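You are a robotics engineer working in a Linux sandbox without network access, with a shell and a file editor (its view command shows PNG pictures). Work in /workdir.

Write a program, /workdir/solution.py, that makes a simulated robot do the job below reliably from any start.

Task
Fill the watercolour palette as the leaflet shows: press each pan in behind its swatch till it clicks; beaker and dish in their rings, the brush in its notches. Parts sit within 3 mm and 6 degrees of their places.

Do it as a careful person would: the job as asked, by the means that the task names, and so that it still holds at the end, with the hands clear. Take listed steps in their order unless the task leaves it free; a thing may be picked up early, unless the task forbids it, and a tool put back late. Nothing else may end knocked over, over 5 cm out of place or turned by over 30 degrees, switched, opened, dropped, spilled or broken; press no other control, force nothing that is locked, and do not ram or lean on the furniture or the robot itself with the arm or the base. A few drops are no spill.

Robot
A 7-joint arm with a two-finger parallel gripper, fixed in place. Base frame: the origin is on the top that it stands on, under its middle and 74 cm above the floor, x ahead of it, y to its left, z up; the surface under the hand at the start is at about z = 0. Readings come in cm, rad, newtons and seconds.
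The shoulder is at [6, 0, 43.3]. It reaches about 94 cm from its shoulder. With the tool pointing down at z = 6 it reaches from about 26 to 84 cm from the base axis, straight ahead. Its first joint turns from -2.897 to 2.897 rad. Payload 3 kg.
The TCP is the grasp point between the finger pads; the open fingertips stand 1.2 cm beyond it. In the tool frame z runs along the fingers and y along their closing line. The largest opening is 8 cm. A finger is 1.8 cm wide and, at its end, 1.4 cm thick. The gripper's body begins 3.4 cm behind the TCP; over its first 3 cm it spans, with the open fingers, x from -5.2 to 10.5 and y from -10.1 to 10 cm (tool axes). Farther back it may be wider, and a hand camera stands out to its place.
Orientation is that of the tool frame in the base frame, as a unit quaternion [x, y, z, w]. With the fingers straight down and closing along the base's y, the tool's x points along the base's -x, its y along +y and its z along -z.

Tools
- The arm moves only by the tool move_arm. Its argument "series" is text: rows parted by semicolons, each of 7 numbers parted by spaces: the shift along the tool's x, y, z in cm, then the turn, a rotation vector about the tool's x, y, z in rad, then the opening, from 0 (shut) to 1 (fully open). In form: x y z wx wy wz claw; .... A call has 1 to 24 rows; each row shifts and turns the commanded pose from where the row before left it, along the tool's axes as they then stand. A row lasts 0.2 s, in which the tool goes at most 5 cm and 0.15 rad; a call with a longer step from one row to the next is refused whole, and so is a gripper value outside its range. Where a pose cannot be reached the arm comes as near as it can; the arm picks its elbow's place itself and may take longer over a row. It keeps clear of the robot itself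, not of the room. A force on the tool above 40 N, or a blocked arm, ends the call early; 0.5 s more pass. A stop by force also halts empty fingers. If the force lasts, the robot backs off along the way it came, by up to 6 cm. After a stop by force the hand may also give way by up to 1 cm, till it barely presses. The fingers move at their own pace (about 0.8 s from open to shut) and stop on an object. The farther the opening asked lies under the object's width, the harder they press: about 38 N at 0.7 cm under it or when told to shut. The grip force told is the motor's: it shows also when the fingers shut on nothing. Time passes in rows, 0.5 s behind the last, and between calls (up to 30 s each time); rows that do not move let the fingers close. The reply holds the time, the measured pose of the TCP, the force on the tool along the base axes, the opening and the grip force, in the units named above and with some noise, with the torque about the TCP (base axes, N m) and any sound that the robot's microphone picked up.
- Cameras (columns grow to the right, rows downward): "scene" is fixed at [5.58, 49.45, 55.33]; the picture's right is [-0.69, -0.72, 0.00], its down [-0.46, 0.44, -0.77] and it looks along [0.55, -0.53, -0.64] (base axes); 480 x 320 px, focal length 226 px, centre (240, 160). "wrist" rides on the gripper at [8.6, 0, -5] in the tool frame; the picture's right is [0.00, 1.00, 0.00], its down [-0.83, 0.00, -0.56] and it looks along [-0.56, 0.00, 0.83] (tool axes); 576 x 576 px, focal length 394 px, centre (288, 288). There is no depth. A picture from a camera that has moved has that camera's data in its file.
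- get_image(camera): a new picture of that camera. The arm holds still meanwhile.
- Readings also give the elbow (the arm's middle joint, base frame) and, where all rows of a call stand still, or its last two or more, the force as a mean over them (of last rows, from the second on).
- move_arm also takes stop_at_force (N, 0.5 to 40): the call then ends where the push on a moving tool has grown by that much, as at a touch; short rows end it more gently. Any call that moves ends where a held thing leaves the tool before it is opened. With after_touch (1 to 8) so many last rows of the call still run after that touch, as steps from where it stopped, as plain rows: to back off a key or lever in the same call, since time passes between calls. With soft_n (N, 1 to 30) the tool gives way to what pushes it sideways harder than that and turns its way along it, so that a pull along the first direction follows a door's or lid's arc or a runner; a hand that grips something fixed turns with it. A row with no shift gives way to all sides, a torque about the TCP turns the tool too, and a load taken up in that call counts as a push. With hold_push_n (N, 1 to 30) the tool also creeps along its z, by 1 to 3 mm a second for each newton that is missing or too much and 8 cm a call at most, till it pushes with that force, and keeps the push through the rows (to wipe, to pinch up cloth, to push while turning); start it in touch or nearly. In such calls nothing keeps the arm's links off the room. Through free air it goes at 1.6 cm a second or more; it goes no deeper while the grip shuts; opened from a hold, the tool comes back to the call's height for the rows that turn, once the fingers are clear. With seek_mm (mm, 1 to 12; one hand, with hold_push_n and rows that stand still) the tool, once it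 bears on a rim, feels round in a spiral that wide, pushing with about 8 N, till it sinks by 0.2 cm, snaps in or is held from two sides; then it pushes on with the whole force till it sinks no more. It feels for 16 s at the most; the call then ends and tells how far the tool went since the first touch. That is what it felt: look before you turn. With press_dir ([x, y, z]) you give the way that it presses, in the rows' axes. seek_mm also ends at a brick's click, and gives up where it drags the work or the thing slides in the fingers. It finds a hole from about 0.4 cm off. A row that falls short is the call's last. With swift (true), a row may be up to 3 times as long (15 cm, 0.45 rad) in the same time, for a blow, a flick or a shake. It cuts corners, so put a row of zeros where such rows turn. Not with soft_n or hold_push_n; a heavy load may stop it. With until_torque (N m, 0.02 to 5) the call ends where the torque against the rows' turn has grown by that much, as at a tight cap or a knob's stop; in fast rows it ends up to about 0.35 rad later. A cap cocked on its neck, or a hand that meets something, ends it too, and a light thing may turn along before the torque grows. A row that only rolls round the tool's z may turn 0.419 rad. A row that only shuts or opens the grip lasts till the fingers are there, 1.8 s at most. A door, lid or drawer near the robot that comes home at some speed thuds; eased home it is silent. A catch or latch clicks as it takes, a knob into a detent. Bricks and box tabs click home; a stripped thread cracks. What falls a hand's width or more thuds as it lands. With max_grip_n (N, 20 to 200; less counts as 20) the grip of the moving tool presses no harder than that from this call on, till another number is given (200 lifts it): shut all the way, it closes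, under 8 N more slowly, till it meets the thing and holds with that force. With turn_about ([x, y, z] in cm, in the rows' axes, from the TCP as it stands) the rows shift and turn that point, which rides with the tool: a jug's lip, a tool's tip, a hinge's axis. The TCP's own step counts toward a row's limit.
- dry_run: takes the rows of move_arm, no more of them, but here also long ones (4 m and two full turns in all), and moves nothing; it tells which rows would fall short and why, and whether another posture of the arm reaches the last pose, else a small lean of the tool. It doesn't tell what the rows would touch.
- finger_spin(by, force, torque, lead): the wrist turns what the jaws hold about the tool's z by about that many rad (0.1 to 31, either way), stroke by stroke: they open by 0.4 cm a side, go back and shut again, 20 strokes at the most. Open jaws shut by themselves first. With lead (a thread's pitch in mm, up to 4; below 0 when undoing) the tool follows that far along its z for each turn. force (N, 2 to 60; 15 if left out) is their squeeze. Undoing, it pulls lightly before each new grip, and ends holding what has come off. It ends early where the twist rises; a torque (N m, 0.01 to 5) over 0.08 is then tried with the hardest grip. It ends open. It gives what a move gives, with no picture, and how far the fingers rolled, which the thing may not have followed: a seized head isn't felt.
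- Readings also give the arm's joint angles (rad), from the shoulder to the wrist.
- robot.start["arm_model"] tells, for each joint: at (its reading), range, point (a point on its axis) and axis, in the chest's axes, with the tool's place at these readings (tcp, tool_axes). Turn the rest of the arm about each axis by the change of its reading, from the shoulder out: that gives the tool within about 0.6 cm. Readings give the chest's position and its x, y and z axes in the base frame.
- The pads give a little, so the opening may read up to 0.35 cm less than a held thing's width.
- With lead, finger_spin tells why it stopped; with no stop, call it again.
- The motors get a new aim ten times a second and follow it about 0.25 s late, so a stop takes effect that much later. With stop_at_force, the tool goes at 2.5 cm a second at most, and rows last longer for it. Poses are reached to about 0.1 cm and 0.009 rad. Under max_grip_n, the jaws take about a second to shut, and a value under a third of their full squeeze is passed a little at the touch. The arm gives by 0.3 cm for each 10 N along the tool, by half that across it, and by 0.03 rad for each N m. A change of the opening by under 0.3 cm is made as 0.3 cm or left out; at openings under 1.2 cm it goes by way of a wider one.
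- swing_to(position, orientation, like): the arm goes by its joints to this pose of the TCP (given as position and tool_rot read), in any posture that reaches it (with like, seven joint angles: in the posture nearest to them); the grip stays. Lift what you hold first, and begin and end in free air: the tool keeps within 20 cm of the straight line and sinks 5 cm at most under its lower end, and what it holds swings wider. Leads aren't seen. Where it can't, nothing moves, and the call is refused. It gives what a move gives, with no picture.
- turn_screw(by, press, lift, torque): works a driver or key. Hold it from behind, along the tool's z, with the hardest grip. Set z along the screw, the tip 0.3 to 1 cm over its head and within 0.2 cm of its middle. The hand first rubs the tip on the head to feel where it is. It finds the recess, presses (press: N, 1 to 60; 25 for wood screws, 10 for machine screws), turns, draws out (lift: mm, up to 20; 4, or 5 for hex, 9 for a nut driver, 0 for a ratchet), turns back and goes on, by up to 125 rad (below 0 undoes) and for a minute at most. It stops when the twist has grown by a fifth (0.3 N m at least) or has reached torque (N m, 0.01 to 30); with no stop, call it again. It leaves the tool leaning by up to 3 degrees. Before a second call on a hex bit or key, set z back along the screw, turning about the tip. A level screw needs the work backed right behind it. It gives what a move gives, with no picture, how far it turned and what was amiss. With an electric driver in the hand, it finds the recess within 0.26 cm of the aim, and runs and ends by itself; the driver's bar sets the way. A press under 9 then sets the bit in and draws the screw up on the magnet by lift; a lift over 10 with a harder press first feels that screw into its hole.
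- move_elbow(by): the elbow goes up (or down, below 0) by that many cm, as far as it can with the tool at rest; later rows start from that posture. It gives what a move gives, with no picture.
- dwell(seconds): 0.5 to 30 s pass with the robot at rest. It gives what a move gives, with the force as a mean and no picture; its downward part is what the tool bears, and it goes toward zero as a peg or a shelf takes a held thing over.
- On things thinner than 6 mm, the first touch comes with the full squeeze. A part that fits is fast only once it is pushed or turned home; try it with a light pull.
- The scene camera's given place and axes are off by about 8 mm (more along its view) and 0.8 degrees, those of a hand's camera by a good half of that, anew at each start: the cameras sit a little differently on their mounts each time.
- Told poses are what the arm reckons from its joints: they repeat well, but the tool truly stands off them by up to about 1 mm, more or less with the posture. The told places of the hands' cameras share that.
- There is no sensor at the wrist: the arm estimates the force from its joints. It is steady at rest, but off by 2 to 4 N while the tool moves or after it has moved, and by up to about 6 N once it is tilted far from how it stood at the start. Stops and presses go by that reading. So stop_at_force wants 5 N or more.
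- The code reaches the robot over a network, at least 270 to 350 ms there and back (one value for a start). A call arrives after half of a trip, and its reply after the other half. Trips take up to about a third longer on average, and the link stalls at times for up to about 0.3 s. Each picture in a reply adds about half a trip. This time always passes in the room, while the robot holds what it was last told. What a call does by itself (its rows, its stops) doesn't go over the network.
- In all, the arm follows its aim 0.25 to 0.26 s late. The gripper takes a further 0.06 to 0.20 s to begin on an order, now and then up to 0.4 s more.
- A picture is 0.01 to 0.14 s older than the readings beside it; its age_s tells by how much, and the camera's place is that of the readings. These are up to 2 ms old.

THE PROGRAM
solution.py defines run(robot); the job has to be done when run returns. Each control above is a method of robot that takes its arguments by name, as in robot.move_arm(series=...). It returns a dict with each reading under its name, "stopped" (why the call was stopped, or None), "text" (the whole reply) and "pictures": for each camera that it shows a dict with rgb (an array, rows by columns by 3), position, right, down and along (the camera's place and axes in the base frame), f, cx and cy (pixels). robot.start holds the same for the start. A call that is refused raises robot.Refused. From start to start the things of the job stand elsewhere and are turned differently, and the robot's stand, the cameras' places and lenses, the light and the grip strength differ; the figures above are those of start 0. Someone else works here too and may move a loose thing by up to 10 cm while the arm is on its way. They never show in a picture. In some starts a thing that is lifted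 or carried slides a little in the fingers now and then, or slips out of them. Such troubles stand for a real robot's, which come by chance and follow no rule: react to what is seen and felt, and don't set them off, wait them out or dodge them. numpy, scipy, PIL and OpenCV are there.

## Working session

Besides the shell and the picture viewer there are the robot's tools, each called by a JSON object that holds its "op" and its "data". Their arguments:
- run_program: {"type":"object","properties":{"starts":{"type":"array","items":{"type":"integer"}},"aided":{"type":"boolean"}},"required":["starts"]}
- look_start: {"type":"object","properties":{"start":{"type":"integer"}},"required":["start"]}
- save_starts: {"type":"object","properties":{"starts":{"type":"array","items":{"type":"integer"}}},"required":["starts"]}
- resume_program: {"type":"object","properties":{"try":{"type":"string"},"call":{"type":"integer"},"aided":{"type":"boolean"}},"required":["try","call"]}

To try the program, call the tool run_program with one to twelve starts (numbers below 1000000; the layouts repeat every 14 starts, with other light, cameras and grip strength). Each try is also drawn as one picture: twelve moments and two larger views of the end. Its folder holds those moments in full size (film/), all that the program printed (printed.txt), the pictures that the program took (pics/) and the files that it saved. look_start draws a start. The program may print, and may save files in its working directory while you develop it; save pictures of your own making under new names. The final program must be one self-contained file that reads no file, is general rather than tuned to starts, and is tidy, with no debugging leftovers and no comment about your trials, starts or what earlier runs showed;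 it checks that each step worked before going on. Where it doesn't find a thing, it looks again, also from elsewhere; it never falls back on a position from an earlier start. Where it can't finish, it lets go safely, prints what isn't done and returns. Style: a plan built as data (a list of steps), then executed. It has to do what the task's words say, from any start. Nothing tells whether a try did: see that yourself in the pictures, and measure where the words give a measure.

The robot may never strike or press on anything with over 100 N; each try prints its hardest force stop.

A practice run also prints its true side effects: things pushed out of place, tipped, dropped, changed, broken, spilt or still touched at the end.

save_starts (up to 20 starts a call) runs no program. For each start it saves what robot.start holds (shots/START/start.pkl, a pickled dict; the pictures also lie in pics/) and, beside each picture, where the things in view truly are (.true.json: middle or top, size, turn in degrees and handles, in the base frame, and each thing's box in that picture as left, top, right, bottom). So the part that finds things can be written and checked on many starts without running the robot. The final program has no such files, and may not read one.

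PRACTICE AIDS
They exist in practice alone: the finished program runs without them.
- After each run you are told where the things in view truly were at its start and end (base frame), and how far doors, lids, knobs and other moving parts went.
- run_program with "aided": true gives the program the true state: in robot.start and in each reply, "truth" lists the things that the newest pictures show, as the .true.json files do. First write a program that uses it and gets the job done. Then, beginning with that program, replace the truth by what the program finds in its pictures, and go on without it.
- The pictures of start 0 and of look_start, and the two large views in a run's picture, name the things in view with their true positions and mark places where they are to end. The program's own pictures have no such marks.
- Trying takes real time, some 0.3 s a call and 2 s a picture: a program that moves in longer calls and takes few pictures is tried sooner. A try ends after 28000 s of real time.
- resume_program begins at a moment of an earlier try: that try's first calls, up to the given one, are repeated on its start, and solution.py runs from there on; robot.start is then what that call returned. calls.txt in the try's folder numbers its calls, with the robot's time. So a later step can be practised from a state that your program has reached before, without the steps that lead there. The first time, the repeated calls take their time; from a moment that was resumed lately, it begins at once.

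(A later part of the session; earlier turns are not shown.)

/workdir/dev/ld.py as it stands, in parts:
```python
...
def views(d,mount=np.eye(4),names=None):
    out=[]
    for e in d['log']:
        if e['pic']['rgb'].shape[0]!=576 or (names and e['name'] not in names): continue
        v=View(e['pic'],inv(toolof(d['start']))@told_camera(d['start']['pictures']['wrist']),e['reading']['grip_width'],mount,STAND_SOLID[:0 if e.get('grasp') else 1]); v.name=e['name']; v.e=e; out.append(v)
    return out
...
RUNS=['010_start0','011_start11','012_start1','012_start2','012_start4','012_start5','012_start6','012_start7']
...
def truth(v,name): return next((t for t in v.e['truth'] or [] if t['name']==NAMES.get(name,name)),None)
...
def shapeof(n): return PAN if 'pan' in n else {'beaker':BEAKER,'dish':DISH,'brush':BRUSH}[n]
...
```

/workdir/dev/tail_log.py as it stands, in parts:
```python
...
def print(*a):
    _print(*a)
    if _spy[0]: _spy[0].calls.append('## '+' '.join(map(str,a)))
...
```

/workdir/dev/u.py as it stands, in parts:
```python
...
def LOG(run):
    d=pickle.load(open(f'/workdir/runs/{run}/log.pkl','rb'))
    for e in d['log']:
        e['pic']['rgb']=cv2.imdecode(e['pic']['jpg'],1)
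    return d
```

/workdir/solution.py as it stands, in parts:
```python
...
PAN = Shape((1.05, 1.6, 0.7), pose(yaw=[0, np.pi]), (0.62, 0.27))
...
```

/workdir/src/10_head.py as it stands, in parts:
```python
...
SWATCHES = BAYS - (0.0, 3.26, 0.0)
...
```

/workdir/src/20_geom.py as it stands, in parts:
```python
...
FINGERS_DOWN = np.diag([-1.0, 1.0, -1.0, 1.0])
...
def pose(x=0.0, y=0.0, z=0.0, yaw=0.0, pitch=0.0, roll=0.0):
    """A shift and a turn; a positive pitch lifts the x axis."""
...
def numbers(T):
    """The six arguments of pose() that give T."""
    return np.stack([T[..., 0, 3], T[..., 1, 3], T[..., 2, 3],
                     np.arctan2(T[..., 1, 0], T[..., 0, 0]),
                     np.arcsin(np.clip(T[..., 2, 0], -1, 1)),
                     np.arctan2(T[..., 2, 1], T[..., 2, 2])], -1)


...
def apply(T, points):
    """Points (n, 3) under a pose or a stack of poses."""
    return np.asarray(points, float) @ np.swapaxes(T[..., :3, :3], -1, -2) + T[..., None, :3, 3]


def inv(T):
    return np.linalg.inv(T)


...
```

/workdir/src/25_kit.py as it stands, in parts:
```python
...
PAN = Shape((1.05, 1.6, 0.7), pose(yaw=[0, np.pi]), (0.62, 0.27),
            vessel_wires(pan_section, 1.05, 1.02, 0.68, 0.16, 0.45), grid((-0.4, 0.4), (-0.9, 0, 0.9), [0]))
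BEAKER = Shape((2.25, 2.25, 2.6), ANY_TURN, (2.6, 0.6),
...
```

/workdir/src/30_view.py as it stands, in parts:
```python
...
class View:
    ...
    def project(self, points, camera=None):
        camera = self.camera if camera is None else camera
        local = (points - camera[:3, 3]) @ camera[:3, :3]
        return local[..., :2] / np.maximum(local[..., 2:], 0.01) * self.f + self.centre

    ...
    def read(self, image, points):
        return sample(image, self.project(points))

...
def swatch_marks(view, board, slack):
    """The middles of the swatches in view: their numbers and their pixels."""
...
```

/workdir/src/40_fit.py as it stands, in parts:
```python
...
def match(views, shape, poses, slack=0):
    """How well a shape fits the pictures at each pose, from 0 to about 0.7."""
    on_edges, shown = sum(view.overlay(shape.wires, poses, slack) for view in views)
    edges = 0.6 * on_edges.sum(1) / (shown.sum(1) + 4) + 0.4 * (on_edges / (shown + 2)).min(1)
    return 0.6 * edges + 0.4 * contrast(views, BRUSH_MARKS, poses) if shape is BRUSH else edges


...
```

```bash
cd /workdir && sed -i 's/pan_section, 1.05, 1.02, 0.68/pan_section, 1.05, 1.0, 0.68/' src/25_kit.py && cat > dev/t8.py <<'E'
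exec(open('dev/ld.py').read())
D=[]
for run in RUNS:
    d=LOG(run); V=views(d,d['log'][-1]['mount'],('measure_hold',))
    for v in V:
        n,held,w=v.e['grasp']; t=truth(v,n)
        if t and t['tilt']<30: D.append((run,v,n,held,t))
base={run:np.median([(v.tool@h)[:3,3]-t['centre'] for r,v,n,h,t in D if r==run],0) for run in RUNS}
for spread,trust in (((.25,.12,.6,0,.16,0),.1),((.25,.12,.6,0,.16,0),.2),((.3,.15,.6,0,.16,0),.05)):
  R=[]; print(spread,trust)
  for run,v,n,held,t in D:
        sh=shapeof(n); G=v.tool@held; about=pose(*v.tool[:3,3],numbers(v.tool@FINGERS_DOWN)[3])
        F,s=fit([v],sh,G,spread,about,trust); s0=match([v],sh,G[None])[0]
        ax=about[:3,:3].T; c=t['centre']+base[run]
        err=ax@(F[:3,3]-c); nom=ax@(G[:3,3]-c); tilt=np.degrees(np.arccos(min(1,F[2,2])))
        R.append((run,n,s,*err,*nom,tilt-t['tilt']))
        if trust==.1 and (abs(err[0])>.2 or abs(tilt-t['tilt'])>4 or abs(nom[2])>.2 or t['tilt']>2): print('  ',run,n,'%.2f %.2f'%(s0,s),err.round(2),nom.round(2),round(tilt),t['tilt'],'pitch',round(numbers(v.tool@FINGERS_DOWN)[4],1))
  for k in ('pan','beaker','dish','brush'):
    A=np.array([r[2:] for r in R if r[1].endswith(k)]); print(k,len(A),'score',np.percentile(A[:,0],[0,5,50]).round(2),'err',A[:,1:4].mean(0).round(2),A[:,1:4].std(0).round(2),'nominal sd',A[:,4:7].std(0).round(2),'tilt',A[:,7].mean().round(1),A[:,7].std().round(1))
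E
python dev/t8.py
```

```text
(0.25, 0.12, 0.6, 0, 0.16, 0) 0.1
   010_start0 blue pan 0.14 0.44 [ 0.03 -0.05  0.01] [-0.03  0.03  0.27] 0 1 pitch 0.0
   011_start11 yellow pan 0.07 0.34 [0.03 0.13 0.12] [0.17 0.03 0.18] 0 4 pitch -0.4
   011_start11 teal pan 0.04 0.20 [ 0.05  0.19 -0.06] [-0.06  0.03  0.09] 1 7 pitch 0.5
   011_start11 dish 0.13 0.39 [0.15 0.12 0.25] [0.04 0.02 0.02] 6 0 pitch -0.5
   011_start11 brush 0.35 0.44 [ 0.01  0.06 -0.08] [-0.01 -0.02 -0.01] 0 13 pitch 0.2
   012_start2 dish 0.09 0.37 [ 0.37  0.02 -0.11] [ 0.07 -0.08 -0.03] 1 0 pitch 0.0
   012_start4 yellow pan 0.34 0.48 [-0.27 -0.04  0.08] [-0.15  0.06 -0.02] 2 0 pitch 0.0
   012_start4 orange pan 0.26 0.48 [ 0.29 -0.06 -0.03] [0.08 0.02 0.05] 1 0 pitch 0.0
   012_start4 red pan 0.28 0.47 [ 0.21 -0.04 -0.06] [ 0.05  0.04 -0.02] 0 0 pitch 0.0
   012_start4 purple pan 0.33 0.47 [ 0.23 -0.08 -0.02] [ 0.17  0.02 -0.  ] 0 0 pitch 0.0
   012_start4 brown pan 0.26 0.52 [ 0.16 -0.07 -0.14] [-0.08  0.03  0.03] 8 0 pitch -0.7
   012_start4 black pan 0.25 0.47 [ 0.26 -0.07 -0.01] [ 0.16  0.01 -0.01] 0 0 pitch -0.0
   012_start4 white pan 0.28 0.43 [ 0.25 -0.04 -0.09] [ 0.26  0.02 -0.01] 2 0 pitch -0.0
   012_start5 blue pan 0.16 0.36 [-0.24 -0.12  0.25] [-0.04  0.    0.03] 2 0 pitch -0.0
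   012_start5 brown pan 0.17 0.34 [-0.22 -0.12  0.13] [-0.07  0.   -0.05] 4 0 pitch -0.0
   012_start6 orange pan 0.17 0.41 [ 0.06 -0.   -0.64] [-0.02 -0.   -0.03] 6 0 pitch -0.7
   012_start6 teal pan 0.00 0.35 [ 0.06 -0.24 -0.15] [ 0.02 -0.02  0.27] 2 0 pitch 0.0
   012_start6 green pan 0.17 0.35 [ 0.21 -0.13 -0.27] [ 0.    0.05 -0.01] 1 0 pitch -0.0
   012_start6 white pan -0.08 0.31 [-0.04  0.07 -0.43] [0.23 0.07 0.09] 2 3 pitch -0.8
   012_start6 dish 0.15 0.33 [-0.31  0.28  0.12] [-0.15  0.36  0.21] 1 0 pitch 0.5
   012_start7 orange pan 0.09 0.31 [-0.67  0.23  0.16] [-0.51  0.05 -0.05] 4 0 pitch 0.3
   012_start7 pink pan 0.14 0.39 [ 0.17 -0.08 -0.06] [-0.04 -0.02  0.34] 1 0 pitch 0.0
pan 107 score [0.2  0.31 0.4 ] err [ 0.01 -0.01 -0.03] [0.13 0.11 0.13] nominal sd [0.11 0.06 0.07] tilt 1.2 1.5
beaker 7 score [0.39 0.39 0.46] err [ 0.02 -0.01  0.  ] [0.08 0.08 0.08] nominal sd [0.06 0.06 0.04] tilt 0.6 0.7
dish 8 score [0.33 0.35 0.42] err [0.04 0.02 0.03] [0.19 0.13 0.11] nominal sd [0.1  0.14 0.08] tilt 1.4 1.9
brush 8 score [0.43 0.43 0.47] err [-0.02  0.   -0.08] [0.08 0.09 0.12] nominal sd [0.04 0.03 0.05] tilt -0.6 4.7
(0.25, 0.12, 0.6, 0, 0.16, 0) 0.2
pan 107 score [0.19 0.28 0.38] err [ 0.   -0.   -0.03] [0.12 0.09 0.12] nominal sd [0.11 0.06 0.07] tilt 1.1 1.2
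beaker 7 score [0.36 0.36 0.44] err [ 0.03 -0.01 -0.  ] [0.07 0.08 0.08] nominal sd [0.06 0.06 0.04] tilt 0.6 0.7
dish 8 score [0.31 0.32 0.39] err [0.01 0.03 0.05] [0.15 0.14 0.08] nominal sd [0.1  0.14 0.08] tilt 1.4 1.9
brush 8 score [0.41 0.42 0.45] err [-0.02  0.01 -0.06] [0.07 0.08 0.12] nominal sd [0.04 0.03 0.05] tilt -0.6 4.7
(0.3, 0.15, 0.6, 0, 0.16, 0) 0.05
pan 107 score [0.24 0.35 0.43] err [ 0.01 -0.01 -0.03] [0.15 0.12 0.14] nominal sd [0.11 0.06 0.07] tilt 1.3 1.5
beaker 7 score [0.39 0.4  0.49] err [-0.01 -0.01  0.05] [0.12 0.09 0.15] nominal sd [0.06 0.06 0.04] tilt 1.1 1.2
dish 8 score [0.31 0.31 0.44] err [ 0.09  0.03 -0.01] [0.08 0.13 0.13] nominal sd [0.1  0.14 0.08] tilt 2.9 3.0
brush 8 score [0.44 0.45 0.51] err [ 0.09 -0.04 -0.17] [0.14 0.09 0.14] nominal sd [0.04 0.03 0.05] tilt -0.7 4.6
```

```bash
cd /workdir && cat > dev/t10.py <<'E'
exec(open('dev/ld.py').read())
for run in RUNS:
    d=LOG(run); m=d['log'][-1]['mount']; V=views(d,m); O=[]; BB=[]; AA=[]
    for i,v in enumerate(V):
        if v.name=='measure_hold':
            n,held,w=v.e['grasp']; sh=shapeof(n); G=v.tool@held
            if sh is PAN:
                F,s=fit([v],sh,G,(.3,.3,.0,0,0,0),pose(*v.tool[:3,3],numbers(v.tool@FINGERS_DOWN)[3]))
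                O.append((inv(v.tool)@F-held)[:2,3])
            B=v.e['board']; found,px=swatch_marks(v,B,0.4)
            if len(found)>=2:
                r=least_squares(lambda x:np.r_[(v.project(apply(B@pose(x[0],x[1],0,x[2]),SWATCHES[found]))-px).ravel(),x[2]/.01],[0,0,0],loss='soft_l1')
                BB.append((len(found),*r.x))
            else: BB.append((len(found),0,0,0))
    BB=np.array(BB)
    print(run,'mount',numbers(m).round(3),'in-hand offset',np.median(O,0).round(2),np.std(O,0).round(2))
    print('   n',BB[:,0].astype(int)); print('   x',BB[:,1].round(2)); print('   y',BB[:,2].round(2))
E
python dev/t10.py
```

```text
010_start0 mount [-0.045  0.301 -0.343  0.011 -0.004 -0.008] in-hand offset [-0.02 -0.06] [0.08 0.04]
   n [3 5 5 7 3 5 6 8 8 7 4 3 3 1 5]
   x [ 0.03  0.03  0.03 -0.01  0.01  0.03  0.05  0.01  0.02  0.04  0.05  0.04  0.07  0.    0.07]
   y [-0.   -0.    0.03  0.05  0.04  0.06  0.13  0.09  0.07  0.07  0.06  0.06  0.09  0.    0.1 ]
011_start11 mount [-0.085 -0.012  0.642 -0.001 -0.001  0.005] in-hand offset [0.02 0.12] [0.11 0.06]
   n [1 4 0 5 6 5 4 4 8 8 5 5 3 1 0 6]
   x [ 0.   -0.05  0.   -0.04 -0.04 -0.08 -0.08 -0.13 -0.06 -0.06 -0.03 -0.05 -0.07  0.    0.   -0.09]
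   y [ 0.   -0.06  0.   -0.04 -0.04 -0.04 -0.06 -0.06 -0.08 -0.09 -0.08 -0.06 -0.07  0.    0.   -0.08]
012_start1 mount [-0.131 -0.149 -0.566 -0.001 -0.006 -0.007] in-hand offset [0.02 0.1 ] [0.12 0.02]
   n [3 5 0 6 7 6 0 5 6 8 8 5 7 3 5 0 7]
   x [-0.04  0.    0.   -0.01 -0.01 -0.09  0.   -0.08 -0.1  -0.04 -0.07 -0.05 -0.08  0.04 -0.04  0.   -0.04]
   y [ 0.01  0.02  0.    0.   -0.02  0.03  0.    0.   -0.01  0.   -0.    0.   -0.02 -0.09 -0.12  0.   -0.07]
012_start2 mount [ 0.066 -0.502  0.752  0.004 -0.001 -0.006] in-hand offset [-0.06  0.11] [0.15 0.03]
   n [3 4 0 5 4 4 0 3 4 6 4 8 7 7 2 1 3]
   x [ 0.04  0.01  0.   -0.06 -0.06 -0.06  0.   -0.07 -0.08 -0.07 -0.17 -0.09 -0.07 -0.12 -0.06  0.   -0.09]
   y [0.06 0.05 0.   0.03 0.05 0.03 0.   0.02 0.1  0.09 0.06 0.08 0.04 0.05 0.07 0.   0.09]
012_start4 mount [ 0.207  0.288 -0.19   0.016  0.015  0.   ] in-hand offset [-0.02 -0.1 ] [0.11 0.01]
   n [ 3  0  6  6  0  5  4 10  5  6  4  8  7  0  5  1  1  3]
   x [-0.16  0.   -0.04  0.    0.    0.04  0.06 -0.04  0.13  0.13  0.03  0.15  0.06  0.    0.11  0.    0.    0.23]
   y [-0.12  0.   -0.02 -0.03  0.    0.05  0.06 -0.02 -0.27 -0.09 -0.14  0.01 -0.01  0.   -0.01  0.    0.   -0.09]
012_start5 mount [-0.239  0.469 -0.159  0.003  0.003  0.009] in-hand offset [ 0.04 -0.18] [0.1  0.03]
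   n [3 4 5 5 4 5 6 8 8 7 5 2 0 1 5]
   x [-0.02  0.    0.09  0.01  0.06  0.04  0.05  0.05  0.06  0.05  0.07  0.12  0.    0.    0.1 ]
   y [0.02 0.02 0.01 0.03 0.05 0.06 0.03 0.05 0.04 0.04 0.03 0.06 0.   0.   0.07]
012_start6 mount [-0.113  0.445  0.417  0.001 -0.005  0.003] in-hand offset [ 0.11 -0.26] [0.08 0.03]
   n [ 3  1  2  4  4  0  3  4  0  6  6  8  7 10  1  4  3]
   x [ 0.01  0.   -0.03 -0.04 -0.01  0.   -0.02 -0.03  0.   -0.07 -0.06 -0.07 -0.07 -0.11  0.   -0.2  -0.05]
   y [-0.01  0.   -0.16 -0.11 -0.11  0.   -0.12 -0.19  0.   -0.13 -0.14 -0.11 -0.17 -0.13  0.   -0.07 -0.15]
012_start7 mount [-0.117  0.139  0.287  0.003 -0.006  0.008] in-hand offset [-0.1  -0.08] [0.21 0.04]
   n [3 4 3 6 5 5 6 8 8 0 7 5 3 0 1 5]
   x [-0.03 -0.03  0.08  0.04  0.05  0.01  0.04 -0.    0.06  0.    0.08  0.08  0.05  0.    0.    0.08]
   y [0.   0.02 0.01 0.06 0.04 0.09 0.07 0.09 0.06 0.   0.06 0.09 0.1  0.   0.   0.12]
```

```bash
cd /workdir && grep -B9 -A4 "pop" runs/012_start2/trace.txt | cut -c1-150; grep -h "heard" runs/01[012]*/trace.txt | sed 's/.*heard/heard/' | sort | uniq -c; grep -h -A2 "heard: snap" runs/012_start{6,7}/trace.txt | cut -d' ' -f4-11 | head -40
```

```text
238 370s move_ slide<grip<take p=[9.46, -16.62, 2.14] F=[0.3, 0.1, -3.0] w=3.12 g=30.8 q3=0.07 
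239 372s move_ slide<take<step p=[6.99, -22.61, 8.12] F=[0.1, 1.5, -4.1] w=3.12 g=30.8 q3=-0.04 
240 374s swing swing<travel<put p=[28.6, -29.87, 8.1] F=[0.0, 1.2, -3.4] w=3.12 g=31.2 q3=-0.02 
241 picture 59 measure_hold<put<step
## brown pan slid [0.27 0.   0.28] 1
242 376s move_ slide<put<step p=[28.52, -30.27, 5.49] F=[0.5, 1.0, -2.9] w=3.12 g=31.2 q3=-0.02 
243 379s move_ slide<put<step p=[28.57, -30.25, 4.21] F=[-0.6, 0.9, -2.8] w=3.12 g=30.5 q3=-0.02 stopped in row 8: the force on the tool changed by as
244 380s move_ slide<press<put p=[28.6, -30.26, 4.01] F=[-1.9, 3.4, 6.9] w=3.12 g=31.1 q3=-0.02 
245 381s move_ slide<press<put p=[28.58, -30.26, 3.91] F=[-3.3, 5.6, 15.3] w=3.12 g=30.5 q3=-0.02 heard: snap
246 382s move_ slide<put<step p=[28.58, -30.29, 3.92] F=[0.4, 2.1, -3.2] w=3.12 g=30.8 q3=-0.02 heard: pop
247 384s move_ slide<grip<put p=[28.6, -30.3, 3.91] F=[0.6, 1.3, -2.0] w=4.03 g=0.0 q3=-0.02 
248 385s move_ slide<put<step p=[28.61, -30.29, 10.99] F=[0.0, 1.3, -4.6] w=4.03 g=0.1 q3=-0.04 
249 picture 60 watch<put<step
== black pan
      3 heard: pop
     96 heard: snap
      4 heard: snap | stopped in row 8: the force on the tool changed by as much as was asked; the commanded pose now lies on the row's line, as far along as the tool got
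slide<press<put p=[33.75, 35.28, 3.79] F=[-4.1, -4.8, 19.5] w=2.02
slide<put<step p=[33.74, 35.27, 3.79] F=[0.1, 1.5, 0.4] w=2.02
slide<grip<put p=[33.74, 35.26, 3.79] F=[-0.3, -0.5, 0.8] w=2.92
--
slide<press<put p=[37.03, 35.37, 3.93] F=[-3.2, -2.0, 13.5] w=3.12
slide<put<step p=[37.01, 35.35, 3.93] F=[0.8, 3.5, 1.0] w=3.12
slide<grip<put p=[36.98, 35.35, 3.89] F=[-0.1, 1.8, 0.8] w=4.03
--
slide<press<put p=[39.8, 35.35, 3.99] F=[-5.6, -2.1, 22.2] w=3.12
slide<put<step p=[39.8, 35.34, 4.0] F=[-0.4, 4.4, 1.1] w=3.12
slide<grip<put p=[39.9, 35.29, 3.98] F=[0.0, -0.1, 0.2] w=4.03
--
slide<press<put p=[42.44, 35.37, 3.66] F=[-1.7, -3.5, 17.9] w=3.12
slide<put<step p=[42.43, 35.35, 3.65] F=[0.9, -1.4, 0.7] w=3.12
slide<grip<put p=[42.44, 35.37, 3.64] F=[0.7, -1.4, 0.8] w=4.03
slide<put<step p=[42.41, 35.33, 10.65] F=[1.2, -0.6, 0.6] w=4.03
watch<put<step
--
slide<press<put p=[45.34, 35.37, 3.67] F=[-5.3, -4.1, 19.9] w=3.12
slide<put<step p=[45.33, 35.36, 3.68] F=[0.6, 0.8, 2.1] w=3.12
slide<grip<put p=[45.3, 35.26, 3.68] F=[0.6, 0.0, 2.0] w=4.03
--
slide<press<put p=[48.24, 35.39, 3.63] F=[-2.6, -4.7, 18.1] w=3.12
slide<put<step p=[48.24, 35.38, 3.64] F=[3.8, 0.8, 0.3] w=3.12
slide<grip<put p=[48.14, 35.33, 3.6] F=[-0.3, -1.3, 0.1] w=4.03
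--
slide<press<put p=[33.75, 28.28, 3.91] F=[-3.8, -7.5, 22.5] w=3.1
slide<put<step p=[33.73, 28.3, 3.91] F=[1.8, -4.8, 3.8] w=3.1
slide<grip<put p=[33.7, 28.33, 3.9] F=[0.6, -0.5, 1.7] w=4.0
--
slide<press<put p=[36.65, 28.31, 3.62] F=[-4.9, -5.5, 21.8] w=3.12
slide<put<step p=[36.65, 28.3, 3.62] F=[-0.5, -1.5, 3.4] w=3.12
slide<grip<put p=[36.65, 28.3, 3.62] F=[0.0, -0.9, 2.2] w=4.03
--
slide<press<put p=[39.6, 28.35, 3.73] F=[-4.7, -2.9, 23.1] w=3.12
slide<put<step p=[39.6, 28.34, 3.73] F=[1.4, 1.4, 3.5] w=3.12
slide<grip<put p=[39.6, 28.34, 3.73] F=[1.6, 1.4, 2.7] w=4.03
--
slide<press<put p=[42.48, 28.35, 3.67] F=[-4.1, -2.4, 21.2] w=3.12
slide<put<step p=[42.48, 28.35, 3.67] F=[1.2, 0.6, 1.7] w=3.12
```

```bash
cd /workdir && grep -B5 -A3 "heard: pop" runs/0{09,10,11,12}*/trace.txt 2>/dev/null | grep -v start2 | cut -c1-170; grep -B3 -A5 "snap | stopped" runs/01[012]*/trace.txt | cut -c1-140 | head -24; grep -A12 "== beaker" runs/012_start2/trace.txt >/dev/null; grep -h "slide<put" runs/012_start{2,4,5}/trace.txt | grep -v "w=3.1\|w=2.0\|w=4.0\|w=2.9\|w=3.0\|w=3.9" | cut -d' ' -f4-17 | head -50
```

```text
runs/011_start11/trace.txt-67 100s move_ slide<put<step p=[69.9, 19.76, 5.23] F=[-1.4, -0.5, 0.8] w=3.11 g=33.6 q3=0.01 
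runs/011_start11/trace.txt-68 103s move_ slide<put<step p=[69.83, 19.67, 3.73] F=[-0.8, -0.1, 0.7] w=3.11 g=33.9 q3=0.01 stopped in row 8: the force on the tool changed b
runs/011_start11/trace.txt-69 104s move_ slide<press<put p=[69.87, 19.7, 3.71] F=[-3.9, -0.7, 10.3] w=3.11 g=33.8 q3=0.01 
runs/011_start11/trace.txt-70 106s move_ slide<press<put p=[69.88, 19.69, 3.69] F=[-6.2, -2.8, 16.6] w=3.11 g=33.8 q3=0.01 
runs/011_start11/trace.txt-71 106s move_ slide<press<put p=[69.85, 19.7, 3.63] F=[-8.4, -3.7, 19.1] w=3.11 g=33.9 q3=0.01 heard: snap
runs/011_start11/trace.txt:72 108s move_ slide<put<step p=[69.81, 19.72, 3.63] F=[0.2, -0.9, 0.5] w=3.11 g=34.3 q3=0.01 heard: pop
runs/011_start11/trace.txt-73 109s move_ slide<grip<put p=[69.81, 19.72, 3.61] F=[-0.5, -0.1, 0.3] w=4.0 g=0.1 q3=0.01 heard: snap
runs/011_start11/trace.txt-74 110s move_ slide<put<step p=[69.76, 19.74, 10.51] F=[-0.7, -0.3, -0.3] w=4.0 g=0.2 q3=0.02 
runs/011_start11/trace.txt-75 picture 22 watch<put<step
--
--
runs/012_start6/trace.txt-114 picture 32 measure_hold<put<step
runs/012_start6/trace.txt-115 185s move_ slide<put<step p=[42.44, 35.34, 5.27] F=[1.0, 0.5, 0.2] w=3.12 g=26.2 q3=0.00 
runs/012_start6/trace.txt-116 188s move_ slide<put<step p=[42.44, 35.34, 3.79] F=[0.8, -0.3, 1.7] w=3.12 g=26.5 q3=0.00 stopped in row 8: the force on the tool changed by
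runs/012_start6/trace.txt-117 189s move_ slide<press<put p=[42.49, 35.39, 3.77] F=[-1.6, -1.3, 13.2] w=3.12 g=26.2 q3=0.00 
runs/012_start6/trace.txt-118 191s move_ slide<press<put p=[42.44, 35.37, 3.66] F=[-1.7, -3.5, 17.9] w=3.12 g=26.3 q3=-0.00 heard: snap
runs/012_start6/trace.txt:119 192s move_ slide<put<step p=[42.43, 35.35, 3.65] F=[0.9, -1.4, 0.7] w=3.12 g=25.9 q3=-0.00 heard: pop
runs/012_start6/trace.txt-120 193s move_ slide<grip<put p=[42.44, 35.37, 3.64] F=[0.7, -1.4, 0.8] w=4.03 g=0.1 q3=-0.00 heard: snap
runs/012_start6/trace.txt-121 195s move_ slide<put<step p=[42.41, 35.33, 10.65] F=[1.2, -0.6, 0.6] w=4.03 g=0.0 q3=-0.01 
runs/012_start6/trace.txt-122 picture 33 watch<put<step
runs/011_start11/trace.txt-164 230s swing swing<travel<put p=[61.62, 11.54, 7.78] F=[-0.2, -0.4, 0.1] w=3.11 g=34.0 q3=0.02 
runs/011_start11/trace.txt-165 picture 41 measure_hold<put<step
runs/011_start11/trace.txt-166 231s move_ slide<put<step p=[61.65, 11.53, 5.26] F=[-1.3, -0.8, 0.2] w=3.11 g=33.7 q3=0.02 
runs/011_start11/trace.txt:167 234s move_ slide<put<step p=[61.61, 11.44, 3.62] F=[-2.6, -2.6, -0.6] w=3.11 g=33.2 q3=0.02 heard: snap | sto
runs/011_start11/trace.txt-168 236s move_ slide<press<put p=[61.61, 11.44, 3.62] F=[-8.1, -3.7, 11.1] w=3.11 g=33.7 q3=0.02 
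runs/011_start11/trace.txt-169 237s move_ slide<press<put p=[61.61, 11.44, 3.62] F=[-11.6, -4.4, 18.7] w=3.11 g=33.9 q3=0.02 
runs/011_start11/trace.txt-170 238s move_ slide<press<put p=[61.61, 11.44, 3.62] F=[-13.7, -4.9, 23.4] w=3.11 g=34.0 q3=0.02 
runs/011_start11/trace.txt-171 239s move_ slide<press<put p=[61.62, 11.44, 3.62] F=[-15.9, -5.4, 28.6] w=3.11 g=33.5 q3=0.02 
runs/011_start11/trace.txt-172 240s move_ slide<put<step p=[61.61, 11.44, 3.62] F=[-2.2, -2.6, -1.6] w=3.11 g=33.6 q3=0.02 
--
runs/012_start1/trace.txt-280 picture 66 measure_hold<put<step
runs/012_start1/trace.txt-## grey pan slid [-0.27 -0.01 -0.04] 0
runs/012_start1/trace.txt-281 388s move_ slide<put<step p=[51.5, 18.26, 5.33] F=[-0.6, 0.4, 0.4] w=3.11 g=32.8 q3=0.11 
runs/012_start1/trace.txt:282 391s move_ slide<put<step p=[51.39, 18.28, 3.71] F=[3.1, 0.5, -1.9] w=3.11 g=33.0 q3=0.10 heard: snap | stoppe
runs/012_start1/trace.txt-283 392s move_ slide<press<put p=[51.39, 18.28, 3.71] F=[0.5, -0.8, 9.3] w=3.11 g=32.7 q3=0.10 
runs/012_start1/trace.txt-284 393s move_ slide<press<put p=[51.39, 18.28, 3.71] F=[-2.3, -2.0, 17.6] w=3.11 g=33.5 q3=0.09 
runs/012_start1/trace.txt-285 395s move_ slide<press<put p=[51.39, 18.28, 3.71] F=[-3.8, -2.2, 22.2] w=3.11 g=33.2 q3=0.09 
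runs/012_start1/trace.txt-286 396s move_ slide<press<put p=[51.4, 18.28, 3.71] F=[-5.6, -2.8, 27.2] w=3.11 g=32.8 q3=0.10 
runs/012_start1/trace.txt-287 397s move_ slide<put<step p=[51.34, 18.24, 3.7] F=[2.3, 1.7, -3.1] w=3.11 g=32.8 q3=0.10 
--
runs/012_start4/trace.txt-252 347s swing swing<travel<put p=[32.53, 28.33, 7.84] F=[0.0, 0.8, -1.0] w=3.09 g=44.9 q3=0.00 
runs/012_start4/trace.txt-253 picture 60 measure_hold<put<step
runs/012_start4/trace.txt-254 349s move_ slide<put<step p=[32.59, 28.37, 5.2] F=[0.2, -0.4, 0.1] w=3.09 g=44.9 q3=0.00 
runs/012_start4/trace.txt:255 351s move_ slide<put<step p=[32.58, 28.33, 3.59] F=[-1.3, 1.3, -1.7] w=3.09 g=45.2 q3=-0.00 heard: snap | stop
slide<put<step p=[35.89, -44.74, 7.28] F=[-1.2, -0.4, 0.5] w=4.25 g=31.1 q3=-0.00 
slide<put<step p=[35.93, -44.69, 5.64] F=[-1.3, 0.7, 4.1] w=4.25 g=30.9 q3=-0.00 
slide<put<step p=[35.93, -44.69, 5.65] F=[-0.9, -0.3, 0.0] w=4.25 g=30.4 q3=-0.00 
slide<put<step p=[35.92, -44.65, 12.63] F=[-1.0, -0.5, -2.2] w=5.26 g=0.1 q3=-0.01 
slide<put<step p=[28.32, -44.71, 5.39] F=[-1.4, 0.4, -0.2] w=5.42 g=31.0 q3=-0.00 
slide<put<step p=[28.32, -44.73, 3.73] F=[-0.8, 1.9, 3.5] w=5.42 g=30.9 q3=0.00 
slide<put<step p=[28.31, -44.75, 3.74] F=[-0.9, -0.4, -0.1] w=5.42 g=31.2 q3=0.00 
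slide<put<step p=[28.22, -44.65, 10.68] F=[-0.7, 0.5, -2.4] w=6.31 g=0.1 q3=0.00 
slide<put<step p=[22.27, -34.49, 5.15] F=[0.1, 0.1, 0.8] w=1.08 g=30.4 q3=0.00 
slide<put<step p=[22.3, -34.62, 3.63] F=[-0.4, 0.3, 0.5] w=1.08 g=30.9 q3=-0.00 stopped in row 8:
slide<put<step p=[22.31, -34.63, 3.63] F=[-0.4, 0.1, 0.2] w=1.08 g=31.3 q3=-0.00 
slide<put<step p=[22.25, -34.53, 10.62] F=[-0.8, -0.2, -0.8] w=1.99 g=0.0 q3=0.00 
slide<put<step p=[23.86, 28.65, 5.47] F=[-1.9, 2.4, 2.2] w=1.98 g=45.1 q3=-0.02 
slide<put<step p=[23.9, 28.74, 4.28] F=[-0.7, 1.5, 3.0] w=1.98 g=44.7 q3=-0.03 stopped in row 8:
slide<put<step p=[23.94, 28.68, 3.9] F=[-0.2, 4.0, 3.1] w=1.98 g=45.1 q3=-0.04 
slide<put<step p=[23.87, 28.57, 10.82] F=[-1.0, 0.5, 0.2] w=2.88 g=0.0 q3=0.05 
slide<put<step p=[45.01, 35.42, 7.25] F=[-1.1, -1.1, -1.0] w=4.44 g=44.7 q3=0.00 
slide<put<step p=[45.02, 35.47, 5.66] F=[0.0, 1.5, 2.2] w=4.44 g=44.9 q3=0.00 stopped in row 8:
slide<put<step p=[45.03, 35.47, 5.66] F=[0.1, 1.3, 1.9] w=4.44 g=45.3 q3=0.00 
slide<put<step p=[44.98, 35.43, 12.62] F=[0.0, 0.8, -1.2] w=5.34 g=0.0 q3=0.01 
slide<put<step p=[44.9, 27.86, 5.32] F=[-0.6, 0.5, -0.5] w=5.22 g=45.2 q3=0.00 
slide<put<step p=[44.82, 27.78, 3.72] F=[0.0, 1.1, 1.9] w=5.22 g=44.8 q3=0.00 stopped in row 8:
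slide<put<step p=[44.82, 27.78, 3.72] F=[0.2, 1.0, 1.7] w=5.22 g=44.9 q3=0.00 
slide<put<step p=[44.79, 27.75, 10.64] F=[-1.8, 1.3, 0.1] w=6.33 g=0.0 q3=0.01 
slide<put<step p=[34.52, 22.01, 5.17] F=[-1.3, 0.2, -1.1] w=1.08 g=45.7 q3=-0.02 
slide<put<step p=[34.53, 22.01, 3.62] F=[-1.3, -0.1, 0.2] w=1.08 g=44.7 q3=-0.02 stopped in row 8:
slide<put<step p=[34.53, 22.01, 3.62] F=[-1.0, 0.1, -0.3] w=1.08 g=44.9 q3=-0.02 
slide<put<step p=[36.01, 27.81, 7.21] F=[0.1, 0.1, 2.9] w=4.34 g=33.5 q3=0.00 
slide<put<step p=[36.04, 27.81, 5.6] F=[-1.8, -2.8, 3.7] w=4.34 g=34.0 q3=-0.00 stopped in row 8:
slide<put<step p=[36.05, 27.81, 5.6] F=[-1.6, -2.9, 3.4] w=4.34 g=33.7 q3=-0.00 
slide<put<step p=[36.01, 27.78, 12.62] F=[-0.4, -2.0, -1.0] w=5.33 g=0.1 q3=0.02 
slide<put<step p=[30.71, 33.39, 5.58] F=[0.2, -1.2, 1.9] w=5.38 g=33.5 q3=0.00 
slide<put<step p=[30.59, 33.27, 4.02] F=[1.0, -1.4, 4.0] w=5.38 g=34.0 q3=-0.01 stopped in row 8:
slide<put<step p=[30.59, 33.27, 4.02] F=[1.1, -1.3, 3.7] w=5.38 g=34.0 q3=-0.01 
slide<put<step p=[30.53, 33.24, 11.01] F=[-0.6, -4.1, 1.1] w=6.29 g=0.0 q3=0.04 
slide<put<step p=[33.57, 44.67, 5.16] F=[-1.4, -2.1, 2.9] w=1.09 g=33.8 q3=-0.01 
slide<put<step p=[33.68, 44.67, 3.57] F=[-2.1, -3.0, 3.0] w=1.09 g=34.3 q3=-0.00 stopped in row 8:
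slide<put<step p=[33.68, 44.67, 3.57] F=[-1.9, -2.9, 2.5] w=1.09 g=34.4 q3=-0.00 
slide<put<step p=[33.64, 44.55, 10.58] F=[-0.4, -2.0, -0.9] w=1.98 g=0.1 q3=-0.01 
```

```bash
cd /workdir && ls && ls src dev && wc -l src/*.py
```

```text
dev
pics
runs
shots
solution.py
src
start0
tmp
dev:
base0.py
base1.py
build.sh
cal0.py
exp1.py
kin1.py
ld.py
plantest.py
t1.py
t10.py
t2.py
t3.py
t4.py
t5.py
t6.py
t7.py
t8.py
t9.py
tail_log.py
tail_truth.py
u.py

src:
10_head.py
20_geom.py
25_kit.py
30_view.py
40_fit.py
50_arm.py
60_plan.py
80_job.py
   32 src/10_head.py
  112 src/20_geom.py
  108 src/25_kit.py
  225 src/30_view.py
  116 src/40_fit.py
  147 src/50_arm.py
  214 src/60_plan.py
  183 src/80_job.py
 1137 total
```

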